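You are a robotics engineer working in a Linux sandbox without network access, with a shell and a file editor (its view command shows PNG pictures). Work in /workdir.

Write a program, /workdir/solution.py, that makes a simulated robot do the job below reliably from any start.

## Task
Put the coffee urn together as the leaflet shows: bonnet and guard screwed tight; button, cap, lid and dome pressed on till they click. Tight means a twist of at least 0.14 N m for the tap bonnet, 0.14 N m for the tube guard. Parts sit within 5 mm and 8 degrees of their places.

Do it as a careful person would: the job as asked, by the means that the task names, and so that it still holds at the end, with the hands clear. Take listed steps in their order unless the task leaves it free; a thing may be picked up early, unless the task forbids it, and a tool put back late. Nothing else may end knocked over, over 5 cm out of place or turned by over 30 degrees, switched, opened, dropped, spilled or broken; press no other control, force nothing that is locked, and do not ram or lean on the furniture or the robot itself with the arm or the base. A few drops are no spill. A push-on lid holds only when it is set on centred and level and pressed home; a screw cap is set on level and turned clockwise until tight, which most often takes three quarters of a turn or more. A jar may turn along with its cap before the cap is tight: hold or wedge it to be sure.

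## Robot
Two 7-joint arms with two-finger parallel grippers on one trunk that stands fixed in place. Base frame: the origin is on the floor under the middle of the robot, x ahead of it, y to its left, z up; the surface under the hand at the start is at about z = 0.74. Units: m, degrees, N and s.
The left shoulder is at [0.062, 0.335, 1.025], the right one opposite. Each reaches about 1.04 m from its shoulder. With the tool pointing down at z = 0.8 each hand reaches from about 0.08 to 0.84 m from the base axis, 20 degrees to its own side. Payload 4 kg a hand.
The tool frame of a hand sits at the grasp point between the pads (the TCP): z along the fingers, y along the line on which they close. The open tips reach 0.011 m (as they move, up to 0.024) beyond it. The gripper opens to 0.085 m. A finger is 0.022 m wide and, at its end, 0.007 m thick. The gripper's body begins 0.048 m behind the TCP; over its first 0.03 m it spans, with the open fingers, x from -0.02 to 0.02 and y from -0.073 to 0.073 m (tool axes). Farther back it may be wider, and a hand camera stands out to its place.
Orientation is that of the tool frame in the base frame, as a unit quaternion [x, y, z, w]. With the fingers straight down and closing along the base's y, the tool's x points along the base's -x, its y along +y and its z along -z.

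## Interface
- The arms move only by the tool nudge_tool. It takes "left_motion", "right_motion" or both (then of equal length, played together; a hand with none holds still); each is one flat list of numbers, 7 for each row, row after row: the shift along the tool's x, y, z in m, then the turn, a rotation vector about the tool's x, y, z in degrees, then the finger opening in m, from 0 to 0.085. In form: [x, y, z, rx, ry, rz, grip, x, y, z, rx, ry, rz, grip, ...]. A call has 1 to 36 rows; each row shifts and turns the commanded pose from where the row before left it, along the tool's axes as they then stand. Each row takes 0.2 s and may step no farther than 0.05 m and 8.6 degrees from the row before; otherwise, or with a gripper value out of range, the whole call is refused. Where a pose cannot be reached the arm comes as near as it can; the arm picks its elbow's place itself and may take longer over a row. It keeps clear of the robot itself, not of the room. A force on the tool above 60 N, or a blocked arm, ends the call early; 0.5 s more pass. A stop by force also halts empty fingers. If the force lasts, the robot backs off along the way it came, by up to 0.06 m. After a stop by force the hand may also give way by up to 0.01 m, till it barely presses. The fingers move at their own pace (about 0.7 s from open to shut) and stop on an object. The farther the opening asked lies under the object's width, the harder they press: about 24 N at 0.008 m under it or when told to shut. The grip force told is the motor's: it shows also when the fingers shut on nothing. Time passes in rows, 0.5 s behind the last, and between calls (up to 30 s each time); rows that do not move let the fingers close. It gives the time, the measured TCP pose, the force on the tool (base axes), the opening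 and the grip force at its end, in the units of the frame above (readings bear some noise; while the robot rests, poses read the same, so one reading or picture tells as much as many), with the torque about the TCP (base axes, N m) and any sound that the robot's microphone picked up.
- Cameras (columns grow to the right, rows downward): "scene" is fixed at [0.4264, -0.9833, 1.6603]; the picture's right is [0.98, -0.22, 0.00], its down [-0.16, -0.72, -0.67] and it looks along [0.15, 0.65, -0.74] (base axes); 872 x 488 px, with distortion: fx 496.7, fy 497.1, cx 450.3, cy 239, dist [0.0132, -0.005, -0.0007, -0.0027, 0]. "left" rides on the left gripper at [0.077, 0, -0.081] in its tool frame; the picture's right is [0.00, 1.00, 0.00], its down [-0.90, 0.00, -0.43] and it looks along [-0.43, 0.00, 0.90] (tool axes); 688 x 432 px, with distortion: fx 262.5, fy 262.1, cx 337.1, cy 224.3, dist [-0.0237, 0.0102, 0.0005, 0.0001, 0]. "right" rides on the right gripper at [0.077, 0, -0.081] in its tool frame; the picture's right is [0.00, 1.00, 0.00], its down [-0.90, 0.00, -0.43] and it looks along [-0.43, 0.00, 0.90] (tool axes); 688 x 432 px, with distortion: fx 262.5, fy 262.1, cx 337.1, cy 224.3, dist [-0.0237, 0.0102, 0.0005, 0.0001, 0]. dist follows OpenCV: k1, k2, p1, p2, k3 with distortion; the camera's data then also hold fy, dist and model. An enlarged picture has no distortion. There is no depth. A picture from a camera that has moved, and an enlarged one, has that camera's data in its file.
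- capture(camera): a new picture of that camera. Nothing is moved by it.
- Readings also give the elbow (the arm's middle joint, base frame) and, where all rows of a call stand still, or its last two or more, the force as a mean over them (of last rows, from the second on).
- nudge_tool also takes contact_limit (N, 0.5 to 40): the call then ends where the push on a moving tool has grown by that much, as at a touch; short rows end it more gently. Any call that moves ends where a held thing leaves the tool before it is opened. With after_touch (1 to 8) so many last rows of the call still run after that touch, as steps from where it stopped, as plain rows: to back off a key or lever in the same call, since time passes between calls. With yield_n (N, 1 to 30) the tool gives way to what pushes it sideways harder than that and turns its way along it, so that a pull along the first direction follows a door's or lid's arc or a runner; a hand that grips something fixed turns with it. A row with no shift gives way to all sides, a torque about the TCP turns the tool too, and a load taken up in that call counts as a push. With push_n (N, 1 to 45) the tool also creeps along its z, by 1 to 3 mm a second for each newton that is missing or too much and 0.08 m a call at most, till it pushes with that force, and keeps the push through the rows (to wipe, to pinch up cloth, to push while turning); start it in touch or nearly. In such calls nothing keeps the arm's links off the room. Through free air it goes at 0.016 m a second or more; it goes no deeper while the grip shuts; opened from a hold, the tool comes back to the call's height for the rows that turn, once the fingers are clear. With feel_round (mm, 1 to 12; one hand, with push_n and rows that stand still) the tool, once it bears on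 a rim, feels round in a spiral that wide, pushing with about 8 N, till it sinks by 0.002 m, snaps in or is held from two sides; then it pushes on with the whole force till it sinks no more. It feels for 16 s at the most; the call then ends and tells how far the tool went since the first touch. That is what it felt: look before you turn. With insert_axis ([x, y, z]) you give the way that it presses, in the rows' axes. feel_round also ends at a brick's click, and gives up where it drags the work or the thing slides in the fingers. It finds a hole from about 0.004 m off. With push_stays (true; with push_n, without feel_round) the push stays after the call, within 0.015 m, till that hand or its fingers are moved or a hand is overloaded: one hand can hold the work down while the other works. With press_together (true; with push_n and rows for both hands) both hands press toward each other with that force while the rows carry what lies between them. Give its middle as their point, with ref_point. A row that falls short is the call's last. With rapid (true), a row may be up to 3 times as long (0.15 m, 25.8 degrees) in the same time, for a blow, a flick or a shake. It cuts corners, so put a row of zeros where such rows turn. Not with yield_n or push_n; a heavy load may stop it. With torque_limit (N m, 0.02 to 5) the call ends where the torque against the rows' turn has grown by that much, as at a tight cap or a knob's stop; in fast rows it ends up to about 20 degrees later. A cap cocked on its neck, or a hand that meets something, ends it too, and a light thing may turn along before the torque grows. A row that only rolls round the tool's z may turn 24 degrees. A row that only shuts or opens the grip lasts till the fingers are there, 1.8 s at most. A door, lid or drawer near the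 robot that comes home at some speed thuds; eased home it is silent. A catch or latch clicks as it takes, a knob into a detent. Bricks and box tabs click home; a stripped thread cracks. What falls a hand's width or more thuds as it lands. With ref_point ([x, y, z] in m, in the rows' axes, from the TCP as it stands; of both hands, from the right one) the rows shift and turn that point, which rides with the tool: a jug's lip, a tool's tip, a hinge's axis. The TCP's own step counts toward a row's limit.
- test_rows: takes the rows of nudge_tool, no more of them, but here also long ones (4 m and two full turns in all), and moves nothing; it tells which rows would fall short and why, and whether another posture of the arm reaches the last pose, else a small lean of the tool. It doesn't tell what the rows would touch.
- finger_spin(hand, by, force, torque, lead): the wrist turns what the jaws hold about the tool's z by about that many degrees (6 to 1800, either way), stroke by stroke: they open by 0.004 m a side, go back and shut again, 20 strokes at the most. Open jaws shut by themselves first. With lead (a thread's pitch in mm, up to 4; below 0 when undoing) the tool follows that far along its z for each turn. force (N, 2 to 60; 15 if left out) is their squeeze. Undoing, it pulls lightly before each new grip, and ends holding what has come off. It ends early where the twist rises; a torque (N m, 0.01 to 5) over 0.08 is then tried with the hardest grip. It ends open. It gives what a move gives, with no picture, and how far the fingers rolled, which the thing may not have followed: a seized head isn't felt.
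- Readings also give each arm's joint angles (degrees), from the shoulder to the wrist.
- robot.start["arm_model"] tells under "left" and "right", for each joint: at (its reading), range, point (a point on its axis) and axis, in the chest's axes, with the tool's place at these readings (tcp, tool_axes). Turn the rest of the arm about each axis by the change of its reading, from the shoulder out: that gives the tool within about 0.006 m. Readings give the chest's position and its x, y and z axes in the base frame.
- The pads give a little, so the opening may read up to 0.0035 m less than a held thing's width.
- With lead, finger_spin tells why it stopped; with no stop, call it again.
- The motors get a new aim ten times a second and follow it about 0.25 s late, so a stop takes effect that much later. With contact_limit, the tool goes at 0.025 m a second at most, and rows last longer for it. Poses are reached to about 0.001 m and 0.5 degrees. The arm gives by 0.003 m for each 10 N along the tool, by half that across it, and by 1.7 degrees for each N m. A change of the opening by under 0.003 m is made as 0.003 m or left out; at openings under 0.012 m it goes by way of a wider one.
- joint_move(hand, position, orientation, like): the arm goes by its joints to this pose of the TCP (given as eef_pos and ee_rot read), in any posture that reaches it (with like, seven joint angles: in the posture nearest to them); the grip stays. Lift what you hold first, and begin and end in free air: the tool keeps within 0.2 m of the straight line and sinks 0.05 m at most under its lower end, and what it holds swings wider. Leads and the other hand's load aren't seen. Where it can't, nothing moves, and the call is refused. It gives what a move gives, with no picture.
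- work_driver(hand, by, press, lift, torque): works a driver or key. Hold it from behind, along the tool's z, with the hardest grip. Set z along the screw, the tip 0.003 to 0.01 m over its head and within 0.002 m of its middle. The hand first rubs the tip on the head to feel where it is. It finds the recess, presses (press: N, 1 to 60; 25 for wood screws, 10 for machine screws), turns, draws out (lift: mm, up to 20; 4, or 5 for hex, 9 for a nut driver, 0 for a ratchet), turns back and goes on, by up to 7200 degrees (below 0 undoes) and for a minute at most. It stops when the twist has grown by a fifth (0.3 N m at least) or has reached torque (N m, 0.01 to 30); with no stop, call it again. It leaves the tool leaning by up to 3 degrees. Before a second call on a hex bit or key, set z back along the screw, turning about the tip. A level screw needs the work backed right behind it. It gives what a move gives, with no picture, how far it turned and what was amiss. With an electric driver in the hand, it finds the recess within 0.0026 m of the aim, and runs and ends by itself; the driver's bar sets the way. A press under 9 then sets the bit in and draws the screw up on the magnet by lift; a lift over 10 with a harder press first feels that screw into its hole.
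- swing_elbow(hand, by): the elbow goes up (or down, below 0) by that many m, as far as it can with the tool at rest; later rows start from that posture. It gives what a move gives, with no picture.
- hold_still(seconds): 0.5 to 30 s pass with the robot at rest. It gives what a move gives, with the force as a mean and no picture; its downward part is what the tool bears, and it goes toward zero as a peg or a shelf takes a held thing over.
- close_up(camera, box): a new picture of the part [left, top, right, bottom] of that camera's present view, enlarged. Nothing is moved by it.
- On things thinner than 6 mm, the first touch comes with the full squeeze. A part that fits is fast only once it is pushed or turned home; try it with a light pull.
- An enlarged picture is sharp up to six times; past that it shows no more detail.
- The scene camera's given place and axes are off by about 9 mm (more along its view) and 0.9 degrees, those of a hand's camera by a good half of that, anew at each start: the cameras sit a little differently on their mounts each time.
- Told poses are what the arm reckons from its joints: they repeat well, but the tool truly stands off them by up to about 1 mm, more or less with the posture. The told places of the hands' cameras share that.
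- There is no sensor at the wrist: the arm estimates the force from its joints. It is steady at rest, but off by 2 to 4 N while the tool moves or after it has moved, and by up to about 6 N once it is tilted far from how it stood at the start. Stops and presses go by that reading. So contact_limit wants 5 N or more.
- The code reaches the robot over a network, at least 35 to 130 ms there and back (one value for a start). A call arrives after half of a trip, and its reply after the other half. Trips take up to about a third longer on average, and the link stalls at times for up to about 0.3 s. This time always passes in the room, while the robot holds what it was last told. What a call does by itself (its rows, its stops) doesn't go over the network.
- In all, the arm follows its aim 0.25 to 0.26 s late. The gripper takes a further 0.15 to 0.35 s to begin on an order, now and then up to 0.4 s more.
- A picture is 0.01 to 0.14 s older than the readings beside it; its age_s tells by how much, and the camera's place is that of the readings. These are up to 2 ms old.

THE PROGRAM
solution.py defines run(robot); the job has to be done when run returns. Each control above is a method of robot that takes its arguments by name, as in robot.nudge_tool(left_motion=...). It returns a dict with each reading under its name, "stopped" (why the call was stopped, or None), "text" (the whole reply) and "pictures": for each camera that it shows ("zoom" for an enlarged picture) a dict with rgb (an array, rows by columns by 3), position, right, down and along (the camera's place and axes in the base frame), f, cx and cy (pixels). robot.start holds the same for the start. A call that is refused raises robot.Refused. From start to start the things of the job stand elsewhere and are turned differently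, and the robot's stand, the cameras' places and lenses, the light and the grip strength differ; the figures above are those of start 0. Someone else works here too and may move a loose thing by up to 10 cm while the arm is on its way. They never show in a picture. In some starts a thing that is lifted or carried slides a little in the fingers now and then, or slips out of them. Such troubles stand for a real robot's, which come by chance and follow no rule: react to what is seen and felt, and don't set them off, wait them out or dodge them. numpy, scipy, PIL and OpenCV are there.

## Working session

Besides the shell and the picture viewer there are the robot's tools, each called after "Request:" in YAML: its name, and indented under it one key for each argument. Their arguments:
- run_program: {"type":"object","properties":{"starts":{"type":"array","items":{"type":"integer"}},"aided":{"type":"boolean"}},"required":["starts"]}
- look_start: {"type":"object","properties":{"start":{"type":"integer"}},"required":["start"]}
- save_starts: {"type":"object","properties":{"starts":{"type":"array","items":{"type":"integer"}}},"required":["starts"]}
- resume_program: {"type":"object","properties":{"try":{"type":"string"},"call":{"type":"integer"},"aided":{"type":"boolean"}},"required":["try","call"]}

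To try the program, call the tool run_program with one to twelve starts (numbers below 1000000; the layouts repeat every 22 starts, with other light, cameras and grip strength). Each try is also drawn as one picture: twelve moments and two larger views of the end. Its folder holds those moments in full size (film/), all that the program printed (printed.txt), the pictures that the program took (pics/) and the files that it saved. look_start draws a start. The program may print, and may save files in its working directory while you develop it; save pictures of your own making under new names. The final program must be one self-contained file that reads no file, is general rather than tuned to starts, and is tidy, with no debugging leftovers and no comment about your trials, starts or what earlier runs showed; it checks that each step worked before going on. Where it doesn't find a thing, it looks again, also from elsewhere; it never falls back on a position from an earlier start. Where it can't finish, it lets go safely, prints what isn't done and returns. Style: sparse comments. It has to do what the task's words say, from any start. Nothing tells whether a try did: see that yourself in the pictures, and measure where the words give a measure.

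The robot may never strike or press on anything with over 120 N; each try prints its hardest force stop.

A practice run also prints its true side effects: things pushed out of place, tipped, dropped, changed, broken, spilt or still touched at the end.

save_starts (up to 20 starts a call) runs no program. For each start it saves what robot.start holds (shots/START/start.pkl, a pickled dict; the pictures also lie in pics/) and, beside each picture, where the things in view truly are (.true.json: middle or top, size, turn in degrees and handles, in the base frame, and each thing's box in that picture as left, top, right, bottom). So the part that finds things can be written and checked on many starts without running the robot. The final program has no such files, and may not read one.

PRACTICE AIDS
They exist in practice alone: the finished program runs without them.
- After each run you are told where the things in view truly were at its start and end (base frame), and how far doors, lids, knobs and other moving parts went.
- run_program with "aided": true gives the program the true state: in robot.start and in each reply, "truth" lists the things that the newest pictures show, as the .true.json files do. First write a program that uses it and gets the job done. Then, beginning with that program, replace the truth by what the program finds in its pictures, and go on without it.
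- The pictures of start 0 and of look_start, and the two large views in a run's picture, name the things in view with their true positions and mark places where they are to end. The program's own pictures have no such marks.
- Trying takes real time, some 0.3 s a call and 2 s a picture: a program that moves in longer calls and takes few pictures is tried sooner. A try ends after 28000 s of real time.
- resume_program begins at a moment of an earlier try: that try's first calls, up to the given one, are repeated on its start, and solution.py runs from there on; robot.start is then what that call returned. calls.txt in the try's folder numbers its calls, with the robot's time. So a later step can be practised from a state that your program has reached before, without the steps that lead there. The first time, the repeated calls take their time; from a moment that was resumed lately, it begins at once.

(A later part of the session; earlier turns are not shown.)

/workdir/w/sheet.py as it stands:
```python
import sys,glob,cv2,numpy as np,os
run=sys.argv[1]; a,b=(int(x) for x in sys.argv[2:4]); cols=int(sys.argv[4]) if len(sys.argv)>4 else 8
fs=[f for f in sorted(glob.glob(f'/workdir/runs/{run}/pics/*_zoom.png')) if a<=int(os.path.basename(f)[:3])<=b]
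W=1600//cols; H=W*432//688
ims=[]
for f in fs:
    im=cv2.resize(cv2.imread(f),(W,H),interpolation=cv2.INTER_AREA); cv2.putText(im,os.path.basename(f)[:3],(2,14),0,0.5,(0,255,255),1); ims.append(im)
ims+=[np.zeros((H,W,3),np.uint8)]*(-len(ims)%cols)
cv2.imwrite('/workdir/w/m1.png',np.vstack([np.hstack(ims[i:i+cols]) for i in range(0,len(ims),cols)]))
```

```bash
cd /workdir; cat src/f_job.py | sed -n 1,330p
```

```text
# ---------------------------------------------------------------- the job

LOOKOUTS = {'left': [(0.50, 0.08, 1.06, -90, 0), (0.62, 0.02, 1.08, -30, 28), (0.66, 0.25, 1.08, -10, 28),
                     (0.50, 0.25, 1.06, 90, 0)],
            'right': [(0.50, -0.55, 1.06, -90, 0), (0.66, -0.50, 1.08, 0, 28), (0.66, -0.20, 1.08, 15, 28),
                      (0.50, -0.28, 1.06, 90, 0)]}
THREAD_PITCH, THREAD_LENGTH = 1.5 * MM, 3 * 360
TIGHT = 0.2  # N m, with a margin for the coarse torque reading


class Job(Bench):
    urn_lost, least_stroke = False, 60

    # ------------------------------------------------------------ moving

    def steer(self, arm, goal):
        arm.reaim()
        if self.clearance(arm, arm.pose[None], arm.width, arm.load, caution=0)[0] < MM:
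            arm.rise(0.03, 0.005)
        for waypoint in self.route(arm, goal):
            for stage in between(arm.aim, waypoint, 0.4, 50):
                arrived = arm.go(stage, 0.025 if arm.load else 0.04) and norm(stage[:3] - arm.position) < 0.012
                self.check_grip(arm)
                arm.lift_elbow()
                arm.reaim()
                if not arrived:
                    raise Setback(f'the {arm.side} hand was held up on its way')

    def drive(self, arm, goal):
        if arm.tangled and not arm.load:
            self.steer(arm, arm.aloft)
            arm.untangle()
        self.steer(arm, goal)

    def travel(self, arm, goal):
        other = self.arms[arm is self.arms[0]]
        if norm(other.position - other.park[:3]) > 0.02:
            self.drive(other, other.park)
        self.drive(arm, goal)

    def go_look(self, arm, things, pose):
        """Brings the camera to where it sees the things, near this pose if it can."""
        back, side, up = grid([0, 0.015, 0.03, 0.05, 0.08, 0.11], [0, -0.03, 0.03], [0, 0.02, 0.05]).T
        shifts = np.outer(side, heading(pose[3] + 90)) - np.outer(back, heading(pose[3])) + np.outer(up, UP)
        near = pose + np.c_[shifts, np.zeros((len(shifts), 2))]
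        far = arm.vantages(things[-1].centre, pose[3] + np.arange(-240, 241, 30), 0.22)
        costs = np.r_[4 * norm(shifts) + 2 * np.abs(side), 0.75 + np.abs(far[:, 3] - pose[3]) / 2000]
        self.travel(arm, self.viewpoint(arm, things, np.vstack([near, far]), costs))

    @staticmethod
    def check_grip(arm):
        if arm.load and not arm.holding:
            arm.part.lose(arm.carried().centre, fallen=True)
            arm.load = None
            arm.grip(arm.part.width + 0.010)
            raise Setback(f'the {arm.part.name} slipped out of the fingers')

    # ------------------------------------------------------------ finding

    def look_round(self, vary=True):
        views = [arm.photograph() for arm in self.arms]
        for arm in self.arms:
            for pose in LOOKOUTS[arm.side]:
                with suppress(Setback):
                    self.travel(arm, pose + vary * self.random.uniform(-1, 1, 5) * [0.04, 0.04, 0, 20, 0])
                    views.append(arm.photograph())
        return views

    def spot_urn(self, views):
        foot = find_urn(views, self.area, 'steel' if len(self.stack('well')) > 3 else 'black')
        self.set_urn(foot, tap_bearing(views, foot, {site: self.stack(site)[-1] for site in ('socket', 'tap')}))
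        self.urn_lost = False

    def spot(self, part, views, area, slack=0.0015):
        """Takes the part to be where the views show it best, if they do."""
        part.base, known = None, [*self.solids(part, self.holder), self.leaflet]
        top = self.area + [0, -0.05, 0.012, -0.012]
        guesses = scan(views, part, np.clip(area, top[[0, 0, 2, 2]], top[[1, 1, 3, 3]]), slack, known)
        if not guesses or guesses[0][0] < 0.035 * 0.8 ** len(part.missed_at[1:]):
            return False
        part.base, part.axis = guesses[0][1].base, guesses[0][1].axis
        if not part.stands and not part.lies:
            foot = np.r_[part.base[:2], TABLE]
            if self.holder is None or holder_match(views, foot) > 0.1:
                self.holder = Thing(HOLDER, foot)
            else:
                part.base = foot
        elif self.holder and norm((part.centre - self.holder.base)[:2]) < 0.027:
            part.base = part.base + UP * HOLDER.height
        return True

    def mask(self, views):
        large = [thing for thing in self.solids() if thing.shape.radius > 0.05]
        for view, thing in product(views, filter(None, [*large, self.leaflet])):
            view.cover(thing.hull())

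    def survey(self):
        views = self.look_round(vary=self.foot is not None)
        self.area, self.leaflet = find_table(views), None
        self.spot_urn(views)
        self.mask(views)
        self.leaflet = find_leaflet(views, self.area)
        parts = {part.name: part for part in self.parts}
        for names, slack in ((('spreader', 'lid', 'basket', 'button', 'dome', 'cap'), 0.007),
                             (('sleeve', 'bonnet', 'sight tube', 'stem', 'guard', 'plunger'), 0.0015)):
            self.mask(views)
            for part in map(parts.get, names):
                self.spot(part, views, self.area, slack)
            calibrate(self.arms, views, [part for part in self.parts if part.base is not None and part.lean < 45])

    def look_near(self, place):
        arm, target = min(self.arms, key=lambda arm: norm(place - arm.shoulder)), np.r_[place[:2], TABLE]
        views, azimuth = [], bearing(place - arm.shoulder)
        for twist in (-70, 0, 70):
            poses = arm.vantages(target, azimuth + twist + np.array([0, -20, 20]), 0.36)
            with suppress(Setback):
                self.travel(arm, self.viewpoint(arm, [Thing(HOLDER, target)], poses, np.abs(poses[:, 4] - 20) / 100))
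                views.append(arm.photograph())
        return views

    def search(self, part):
        """Looks for a part on its site or round it, where it was last seen, and then all over the table."""
        site = self.site(part.site)
        if part.missed_at and norm((part.missed_at[-1] - site)[:2]) < 0.07:
            arm = min(self.arms, key=lambda arm: norm(arm.position - site))
            need = 0.56 if part.name in ('plunger', 'dome') else 0.43  # these two resemble their empty fittings
            seen = self.inspect(arm, part, np.arange(part.seat, part.meet + GAP, 0.004), need)
            if seen and seen.base[2] > part.seat - 0.0025:
                part.fitted, part.fallen = part.finish == 'set' and seen.base[2] < part.seat + 0.005, False
                part.base, part.axis = np.r_[site[:2], part.seat] if part.fitted else seen.base, UP
                return
        near = [np.repeat(part.missed_at[-1][:2], 2) + [-0.16, 0.16] * 2] if len(part.missed_at) % 2 else []
        for area in [*near, self.area]:
            views = self.look_round() if area is self.area else self.look_near(part.missed_at[-1])
            self.mask(views)
            for part.fallen in sorted({part.fallen, True}) if views else ():
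                if self.spot(part, views, area):
                    return
        raise Setback(f'the {part.name} is not to be seen')

    def locate(self, arm, part):
        """Measures the place of a loose part from close by."""
        reach = 0.011 + part.shape.radius / 3
        view, others = arm.photograph([part], reach + 0.01), self.solids(part)
        spot, freedom, fits = np.r_[part.centre[:2], part.floor], play(0.005, 0.0008, 0.004 / part.extent), []
        for lean in part.leans:
            twists = np.arange(-90, 90 if part.reversible else 270, 0.13 / part.extent) if lean % 180 else [0]
            guesses = [resting(part.shape, spot, bearing(part.axis) + twist, lean) for twist in twists]
            fits.append(best_fit(view, guesses, freedom, others, reach))
        seen, quality = max(fits, key=lambda result: support(view, *result, others))
        if support(view, seen, quality, others) < 2:
            part.lose(part.centre)
            raise Setback(f'the {part.name} is not where it was')
        part.base, part.axis = np.r_[seen.base[:2], spot[2] + part.shape.rest(seen.lean)], seen.axis

    def sight(self, arm, site):
        """Measures where a site of the urn is."""
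        stack, load = self.stack(site), [arm.carried()] if arm.load else []
        view = arm.photograph(stack, 0.015)
        moved, quality = fit(view, stack, play(0.004, 0.0015), self.solids(*stack) + load, 0.012)
        if quality < 0.25:
            self.urn_lost = True
            raise Setback('the urn is not where it was')
        place = moved[0].base
        yaw = self.yaw + wrap(bearing(place - self.foot) - self.yaw) if SITES[site] else self.yaw
        self.set_urn(place - heading(yaw) * SITES[site], yaw)

    def measure_load(self, arm):
        """Measures how the load sits between the pads, where it may have slid or pivoted."""
        (x, y, z), held, others = arm.axes.T, arm.carried(), self.solids()
        freedom = [np.r_[x * 1.5 * MM, 0, 0, 0], np.r_[y * 0.8 * MM, 0, 0, 0], np.r_[z * MM, 0, 0, 0],
                   np.r_[0, 0, 0, y * 0.04], np.r_[0, 0, 0, x * 0.006]]
        view, pivot = arm.photograph([held], 0.012), arm.position + z * (FINGERTIP - 0.008)
        sways = (0, -0.02, 0.02, -0.04, 0.04) if held.shape.height > 0.06 else (0,)
        seen, quality = best_fit(view, [held.turned(pivot, y * sway) for sway in sways], freedom, others, 0.004, pivot)
        pitches = np.arange(-0.5, 0.51, 0.05) if quality < 0.45 else [0]
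        guesses = [held.turned(pivot, y * pitch, -UP * slide * MM) for pitch, slide in grid(pitches, range(-2, 9, 2))]
        slid, better = best_fit(view, guesses, freedom, others, 0.006, pivot)
        if support(view, slid, better - 0.06, others) > support(view, seen, quality, others):
            seen, quality = slid, better
        if quality < 0.25:
            raise Setback(f'the {arm.part.name} has shifted in the fingers')
        arm.hold(seen)

    def inspect(self, arm, part, heights, need=0.3):
        """Looks at the part's site, from up to three sides, for the part near one of these heights."""
        berths, pose = [self.berth(part, height) for height in heights], shifted(arm.pose, UP * 0.005)
        for twist in (0, 50, -50):
            with suppress(Setback):
                self.go_look(arm, berths[:1], pose + [0, 0, 0.02 * abs(twist) / 50, twist, 0])
                view = arm.photograph(berths, 0.015)
                seen, quality = best_fit(view, berths, play(0.002, 0.002), self.solids(part), 0.005)
                if quality > need and norm((seen.base - berths[0].base)[:2]) < 0.005:
                    return seen
        return None

    # ------------------------------------------------------------ handling

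    def pick(self, part):
        """Takes the part up; returns the arm, and the place and pose where it is to go next."""
        for _ in range(4):
            arm, pose, place, aim = self.plan(part)
            arm.opening, before = part.width + 0.012, part.copy()
            self.go_look(arm, [part], shifted(pose, UP * self.hover_height(part, pose)))
            self.locate(arm, part)
            if norm(part.base - before.base) < 0.008 and part.axis @ before.axis > 0.97:
                pose[3] += wrap(bearing(part.axis) - bearing(before.axis)) * part.lies
                pose = part.gripping(part, pose)
                height = self.hover_height(part, pose)
                if np.isfinite(self.descents(arm, pose[None], height, arm.opening, without=part)[0]):
                    break
        else:
            raise Cramped(f'no grip on the {part.name} is free')
        self.seize(arm, part, pose, height)
        self.take_up(arm, part, height)
        arm.load.base[1] = arm.load.axis[1] = 0
        return arm, place, aim

    def seize(self, arm, part, pose, height, squarely=True):
        opening = arm.opening
        self.travel(arm, shifted(pose, UP * height))
        arm.settle(shifted(pose, UP * height), 0.6 * MM)
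        if not arm.sink(height, 0.005):
            arm.rise(pose[2] + height - arm.position[2])
            raise Setback(f'the fingers met something above the {part.name}')
        arm.settle(pose, 0.8 * MM)
        arm.grip((part.width - 0.009) * squarely)
        if not arm.holding or squarely and abs(arm.width - part.width) > 0.005:
            arm.grip(opening)
            arm.rise(height)
            raise Setback(f'the fingers missed the {part.name}')

    def take_up(self, arm, part, height):
        arm.hold(part)
        arm.part, part.base, part.fallen, part.missed_at = part, None, False, []
        arm.rise(height)
        self.check_grip(arm)

    def make_room(self, wanted):
        """Moves a part that is hard to get at, or else the tallest one beside it, out into the open."""
        nook = wanted.centre
        near = [part for part in self.parts if part.base is not None and not part.fitted
                and (part.stands or part.lies) and norm(part.centre - nook) < 0.15]
        for part in sorted(near, key=lambda part: (part is not wanted, -part.centre[2])):
            if grasp := self.odd_grasp(part):
                break
        else:
            return self.rake(wanted)
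        (arm, pose, arm.opening), before = grasp, part.centre
        height = self.hover_height(part, pose)
        self.go_look(arm, [part], shifted(pose, UP * height))
        self.locate(arm, part)
        pose = shifted(pose, (part.centre - before) * [1, 1, 0])
        goals = np.array([swung(pose, part.centre, (spot - part.centre) * [1, 1, 0], degrees)
                          for spot in self.free_spots(part) if norm(spot - nook) > 0.155 - 0.095 * (part is wanted)
                          for degrees in range(-90, 91, 30)]).reshape(-1, 5)
        costs = self.descents(arm, goals, height, arm.opening, without=part)
        if norm(part.centre - before) > 0.008 or not np.isfinite(costs).any():
            raise Setback(f'the {part.name} cannot be moved as planned')
        self.seize(arm, part, pose, height, squarely=False)
        self.take_up(arm, part, height)
        self.travel(arm, shifted(goals[costs.argmin()], UP * 0.03))
        self.touch_down(arm, arm.carried(goals[costs.argmin()]))
        part.fallen = True

    def rake(self, part):
        """Pushes a part that no grip reaches out of its nook."""
        shove = self.shove(part)
        if shove is None:
            part.lose(part.centre)
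            raise Setback(f'no hand can get at the {part.name}')
        arm, start, end = shove
        height = self.hover_height(part, start)
        arm.grip(0)
        self.travel(arm, shifted(start, UP * height))
        if arm.sink(height, 0.005):
            arm.go(end, 0.005, contact_limit=8)
            arm.go(arm.aim + (start - end) * 0.1)
        arm.rise(start[2] + height - arm.position[2])
        part.missed_at = []
        part.lose(part.centre + unit(end - start)[:3] * 0.03, fallen=True)

    def haul_urn(self):
        """Drags the urn by its tap to where the hands have room for screwing."""
        self.least_stroke = 1
        pull, swing = self.handier_place()
        options = [(*option, arm) for arm in self.arms
                   for option in self.grasps(arm, TAP_GRIP, self.mounts['tap']).values()]
        if not options:
            raise Setback('the tap is out of reach')
        _, pose, arm = min(options, key=lambda option: option[0])
        arm.opening = TAP_GRIP.width + 0.012
        self.go_look(arm, self.stack('tap'), shifted(pose, UP * 0.045))
        self.sight(arm, 'tap')
        self.seize(arm, TAP_GRIP, TAP_GRIP.gripping(self.mounts['tap'], pose), 0.04)
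        arm.follow(np.array([swung(arm.aim, self.foot, pull * share, swing * share) for share in np.arange(25) / 24]))
        arm.grip(TAP_GRIP.width + 0.012)
        arm.rise(0.045)
        self.set_urn(self.foot + pull, self.yaw + swing)
        self.urn_lost = True

    def let_go(self, arm):
        part, held = arm.part, arm.carried()
        arm.grip(arm.width + 0.0105)
        arm.load = None
        tips = arm.position[2] - FINGERTIP
        arm.rise(max(self.hover_height(held, arm.pose), part.fitted * (part.clear + 0.02 - tips)))

    def touch_down(self, arm, place):
        """Lowers the load the last three centimetres to its place on the table."""
        arm.sink(0.024, 0.005)
        arm.sink(0.015, 0.0015)
        arm.rise(1.2 * MM)
        self.check_grip(arm)
        arm.part.base, arm.part.axis = np.r_[arm.carried().base[:2], place.base[2]], place.axis
        self.let_go(arm)

    def set_down(self, arm, place, aim):
        """Puts the load on the table."""
        self.travel(arm, shifted(arm.placing(place, aim[3])[0], UP * 0.035))
        with suppress(Setback):
            self.measure_load(arm)
        arm.settle(shifted(arm.placing(place, aim[3])[0], UP * 0.03), MM)
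        self.touch_down(arm, place)

    def insert(self, arm, part, yaw):
        """Lowers the load into its fitting, feeling round for the way in where it meets a rim."""
        for radius, slide in np.array([(0.7, 0), (1.3, 2), (2, 4), (3, 4)]) * MM:
            over = self.approach(arm, yaw)
            self.go_look(arm, self.stack(part.site), over)
```

```bash
cd /workdir; cat src/f_job.py | sed -n 331,800p
```

```text
            self.measure_load(arm)
            self.sight(arm, part.site)
            over = self.approach(arm, over[3])
            self.travel(arm, over)
            yaw, height, bottom = over[3], part.clear + GAP, self.lowest(arm, part, over[3])
            offsets = [np.zeros(3)] * 2 + list(heading(yaw + np.array([0, 180, 60, 240, 120, 300])) * radius)
            while offsets:
                arm.settle(shifted(arm.placing(self.berth(part, height), yaw)[0], offsets[0]))
                early = height > part.meet + 2 * GAP
                goal = part.meet + GAP if early else bottom - GAP * (bottom == part.seat)
                free = arm.sink(height - goal, 0.004 if early else 0.0015)
                self.check_grip(arm)
                height = arm.carried().base[2]
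                if height < min(part.entered + slide, part.meet - 1.5 * MM):
                    return
                if not free:
                    offsets.pop(0)
                    height += GAP
                    arm.rise(GAP)
            arm.rise(over[2] - arm.position[2], 0.005)
        raise Setback(f'the {part.name} does not go in')

    def press(self, arm, part):
        """Presses till it clicks; out on the pipe also inward, or the urn would tip."""
        inward = -heading(self.yaw) * 0.7 * max(SITES[part.site] - 0.06, 0) / (part.seat - TABLE)
        while not arm.clicked:
            if arm.force[2] > 42 or arm.carried().base[2] < part.seat - 0.005:
                raise Setback(f'the {part.name} does not click')
            arm.go(shifted(arm.aim, (inward - UP) * 1.2 * MM))

    def twist(self, arm, part, start, end, tilt, torque=0.4):
        """Swings the open fingers to one yaw, grips, and turns to the other or this torque; tells how far it got."""
        poses = self.sweep(part, arm.aim[3], start, tilt)
        arm.follow(poses[1:])
        arm.settle(poses[-1], MM)
        arm.grip(part.width - 0.009)
        if not arm.holding:
            raise Setback(f'the fingers missed the {part.name}')
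        poses = self.sweep(part, start, end, tilt)[1:]
        poses[:, 2] -= THREAD_PITCH * (start - poses[:, 3]) / 360 + 0.7 * MM
        arm.follow(poses, torque_limit=torque)
        arm.grip(part.width + 0.010)
        return start - arm.aim[3]

    def tighten(self, part):
        """Runs the part down its thread in long strokes, and makes it tight in short ones.

        Fingers that slip on a tight part drag the urn, least of all when they close across the pipe.
        """
        arm, start, end, tilt = self.stroke(part)
        arm.opening = part.width + 0.012
        self.go_look(arm, self.stack(part.site), shifted(self.sweep(part, start, end, tilt)[0], UP * 0.04))
        self.sight(arm, part.site)
        above = shifted(self.sweep(part, start, end, tilt)[0], UP * 0.03)
        self.travel(arm, above)
        arm.settle(above)
        try:
            if not arm.sink(0.03, 0.005):
                raise Setback(f'the fingers met something above the {part.name}')
            stalls = 0
            while part.thread > 35 and stalls < 3:
                gain = self.twist(arm, part, start, max(end, start - part.thread + 30), tilt)
                part.thread, stalls = part.thread - gain, (stalls + 1) * (gain < 25)
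                part.base[2] = part.seat + THREAD_PITCH * part.thread / 360
            yaws = np.linspace(start - 15, end + 15, 40)
            across = yaws[np.abs(heading(yaws) @ heading(self.yaw)).argmax()]
            for _ in range(3):
                self.twist(arm, part, across + 15, across - 15, tilt)
            if all(self.twist(arm, part, across + 15, across - 15, tilt, TIGHT) > 25 for _ in range(8)):
                raise Setback(f'the {part.name} does not come tight')
        finally:
            arm.grip(part.width + 0.010)
            arm.rise(above[2] - arm.position[2])
        self.go_look(arm, self.stack(part.site), arm.pose)
        self.sight(arm, part.site)
        seen = self.inspect(arm, part, [part.seat])
        if seen is None or seen.base[2] > part.seat + 0.0045:
            part.thread = 360
            raise Setback(f'the {part.name} is not seen to be screwed down')
        part.base[2] = part.seat

    def attach(self, arm, part, yaw):
        """Fits the load, lets it go and looks whether it sits."""
        arm.clicked = False
        self.insert(arm, part, yaw)
        if part.finish == 'press':
            self.press(arm, part)
        height = arm.carried().base[2] if part.finish == 'screw' else part.seat
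        part.base, part.axis, part.fitted, part.thread = self.site(part.site, height), UP, True, THREAD_LENGTH
        self.let_go(arm)
        seen = self.inspect(arm, part, [height])
        if seen is None:
            part.lose(part.centre, fallen=True)
            raise Setback(f'the {part.name} is not to be seen in its place')
        if seen.base[2] > height + 0.005:
            part.base, part.fitted = seen.base, False
            raise Setback(f'the {part.name} sits too high')

    def lift_clear(self, part):
        """Draws a hand, and any load, up out of the part's site."""
        for arm in self.arms:
            low = arm.carried().base if arm.load else arm.position + arm.axes[:, 2] * FINGERTIP - UP * part.hold
            if norm((low - self.site(part.site))[:2]) < 0.015:
                arm.go(shifted(arm.pose, UP * max(0, part.clear + 0.015 - low[2])), 0.005)

    def advance(self, part):
        """Takes the next step that the part needs."""
        arm = next((arm for arm in self.arms if arm.load), None)
        if self.urn_lost:
            self.spot_urn(self.look_round())
        elif arm and (arm.part is not part or arm.tangled or part.stands and part.setbacks % 2 == 0):
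            self.set_down(arm, *self.lay_by(arm))
        elif arm:
            self.attach(arm, part, arm.pose[3])
        elif part.base is None:
            self.search(part)
        elif len(self.stack('tap')) == 1 and self.leeway() < self.least_stroke:
            self.haul_urn()
        elif not part.fitted:
            try:
                arm, place, aim = self.pick(part)
            except Cramped:
                return self.make_room(part)
            if place:
                self.set_down(arm, place, aim)
            else:
                self.attach(arm, part, aim[3])
        else:
            if part.finish == 'screw':
                self.tighten(part)
            part.done = True

    def install(self, part):
        for _ in range(30):
            try:
                self.advance(part)
            except Setback as setback:
                print(f'Trying again: {setback}.')
                part.setbacks += 1
                self.lift_clear(part)
            if part.done:
                return
            if part.setbacks > 11:
                break
        raise Setback(f'the {part.name} could not be fitted')

    def prepare(self):
        for _ in range(3):
            try:
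                return self.survey()
            except Setback as setback:
                print(f'Looking again: {setback}.')
        raise Setback('the things on the table could not be made out')

    def withdraw(self):
        for arm in self.arms:
            if arm.load:
                with suppress(Setback):
                    self.set_down(arm, *self.lay_by(arm))
            if arm.load:
                with suppress(Setback):
                    arm.sink(0.4, 0.005)
                    self.let_go(arm)
        for arm in self.arms:
            with suppress(Setback):
                self.drive(arm, arm.park)


def run(robot):
    job = Job(robot)
    try:
        job.prepare()
        for part in job.parts:
            job.install(part)
    except (Setback, robot.Refused) as setback:
        print(f'Stopping: {setback}.')
    job.withdraw()
    undone = [part.name for part in job.parts if not part.done]
    print(f'Not done: {", ".join(undone)}.' if undone else 'The urn is together.')
```

```bash
cd /workdir; for d in runs/06[012]_start*; do cmp -s $d/solution.py solution.py && echo -n "same " || echo -n "DIFF($d) "; done; echo; cat runs/06[012]_start*/printed.txt | sort | uniq -c | sort -rn; grep -l slipped runs/06[012]_start*/printed.txt | wc -l; echo; grep -n "#" solution.py; python3 -m pyflakes solution.py 2>&1 | head; ls runs/061_start164/pics/*.png | tail -14 | xargs -n1 basename | tr '\n' ' '; python3 w/sheet.py 061_start164 520 700 5
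```

```text
same same same same same same same same same same same same same same same same same same same same same same 
     22 The urn is together.
      4 Trying again: the spreader is not where it was.
      3 Trying again: the stem slipped out of the fingers.
      2 Trying again: the spreader slipped out of the fingers.
      2 Trying again: the guard slipped out of the fingers.
      2 Trying again: the fingers missed the spreader.
      2 Trying again: the basket slipped out of the fingers.
      1 Trying again: the sleeve is not where it was.
      1 Trying again: the sight tube slipped out of the fingers.
      1 Trying again: the lid does not click.
      1 Trying again: the left hand was held up on its way.
      1 Trying again: the hand has no room to fit the guard.
      1 Trying again: the guard is not where it was.
      1 Trying again: the fingers missed the cap.
      1 Trying again: the fingers met something above the plunger.
      1 Trying again: the cap slipped out of the fingers.
      1 Trying again: the cap is not where it was.
      1 Trying again: the basket is not where it was.
9

32:# ---------------------------------------------------------------- geometry
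294:# ---------------------------------------------------------------- the urn and its parts
345:        if self.width > 0.009:  # a rod is only ever taken by its shaft
385:# ---------------------------------------------------------------- vision
387:# Centre and spread of log(R/G), log(B/G) and log(G), each relative to the table's.
651:        weight *= np.where(2 * facing * normals[:, 2] > toward[:, 2:], 1, 0.15)  # else it mirrors the table
792:# ---------------------------------------------------------------- the arms
976:# ---------------------------------------------------------------- planning
1114:        costs += self.random.uniform(0, 0.4 * max(part.setbacks - 1, 0), len(costs))  # vary what keeps failing
1288:# ---------------------------------------------------------------- the job
1295:TIGHT = 0.2  # N m, with a margin for the coarse torque reading
1301:    # ------------------------------------------------------------ moving
1345:    # ------------------------------------------------------------ finding
1413:            need = 0.56 if part.name in ('plunger', 'dome') else 0.43  # these two resemble their empty fittings
1484:    # ------------------------------------------------------------ handling
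python3.13: No module named pyflakes
523_zoom.png 533_zoom.png 534_zoom.png 548_zoom.png 551_zoom.png 561_zoom.png 562_zoom.png 581_zoom.png 582_zoom.png 604_zoom.png 610_zoom.png 622_zoom.png 623_zoom.png 645_zoom.png 
```

View /workdir/w/m1.png

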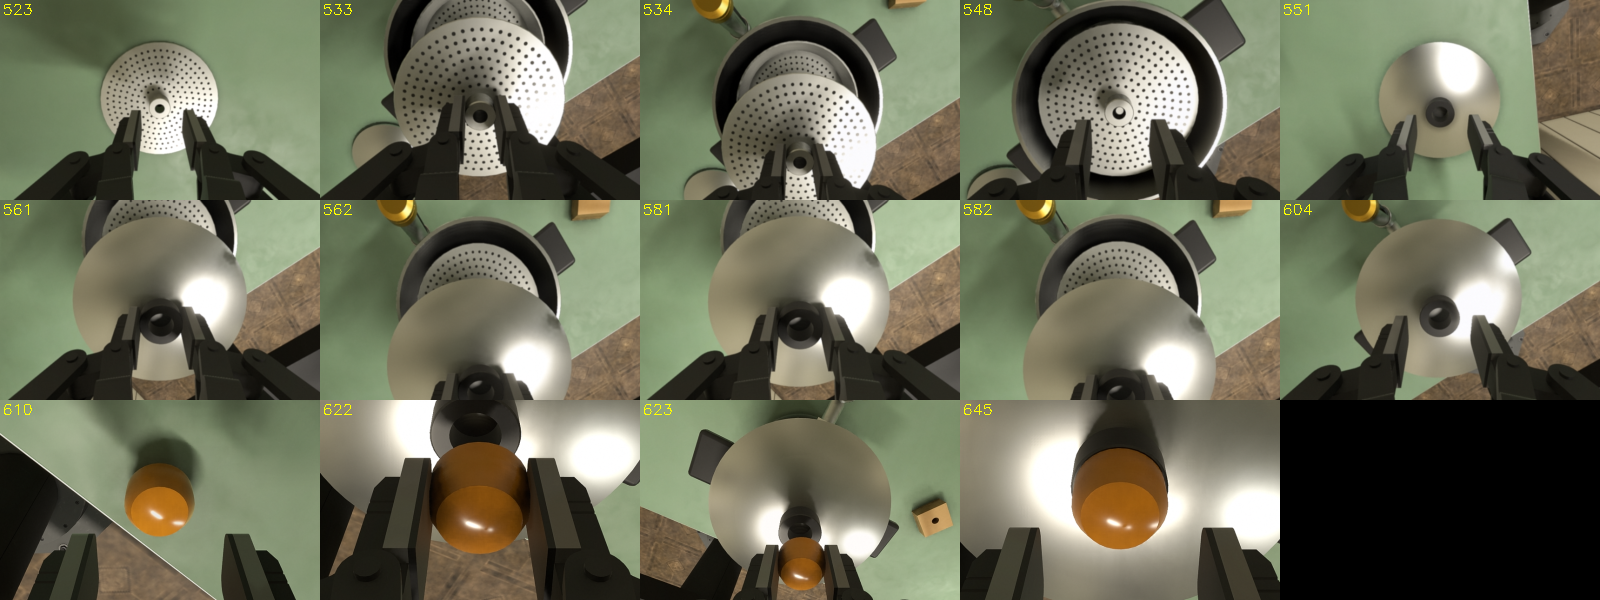

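View /workdir/runs/062_start171/film.png

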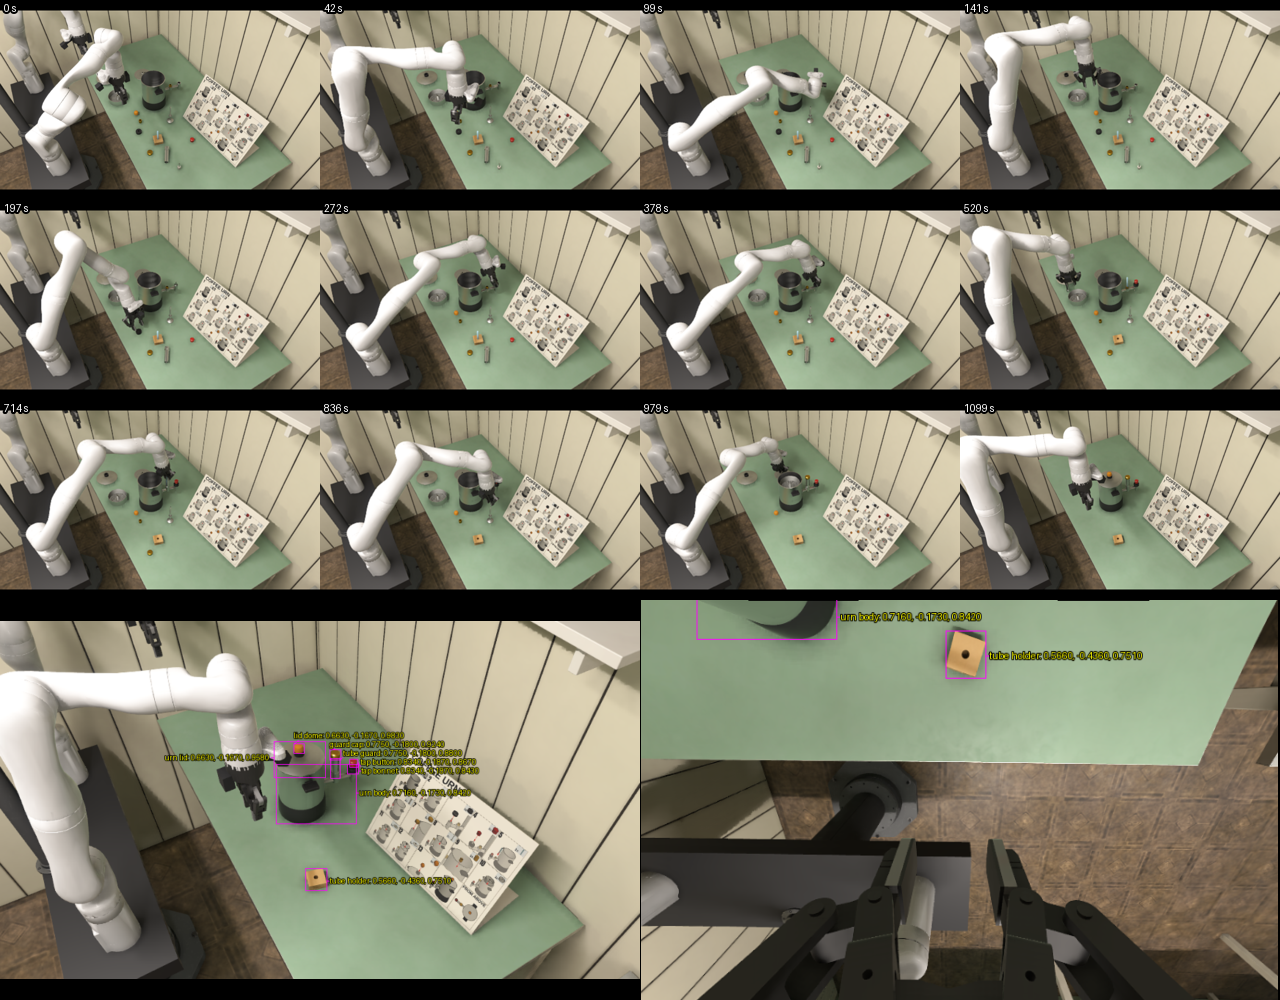

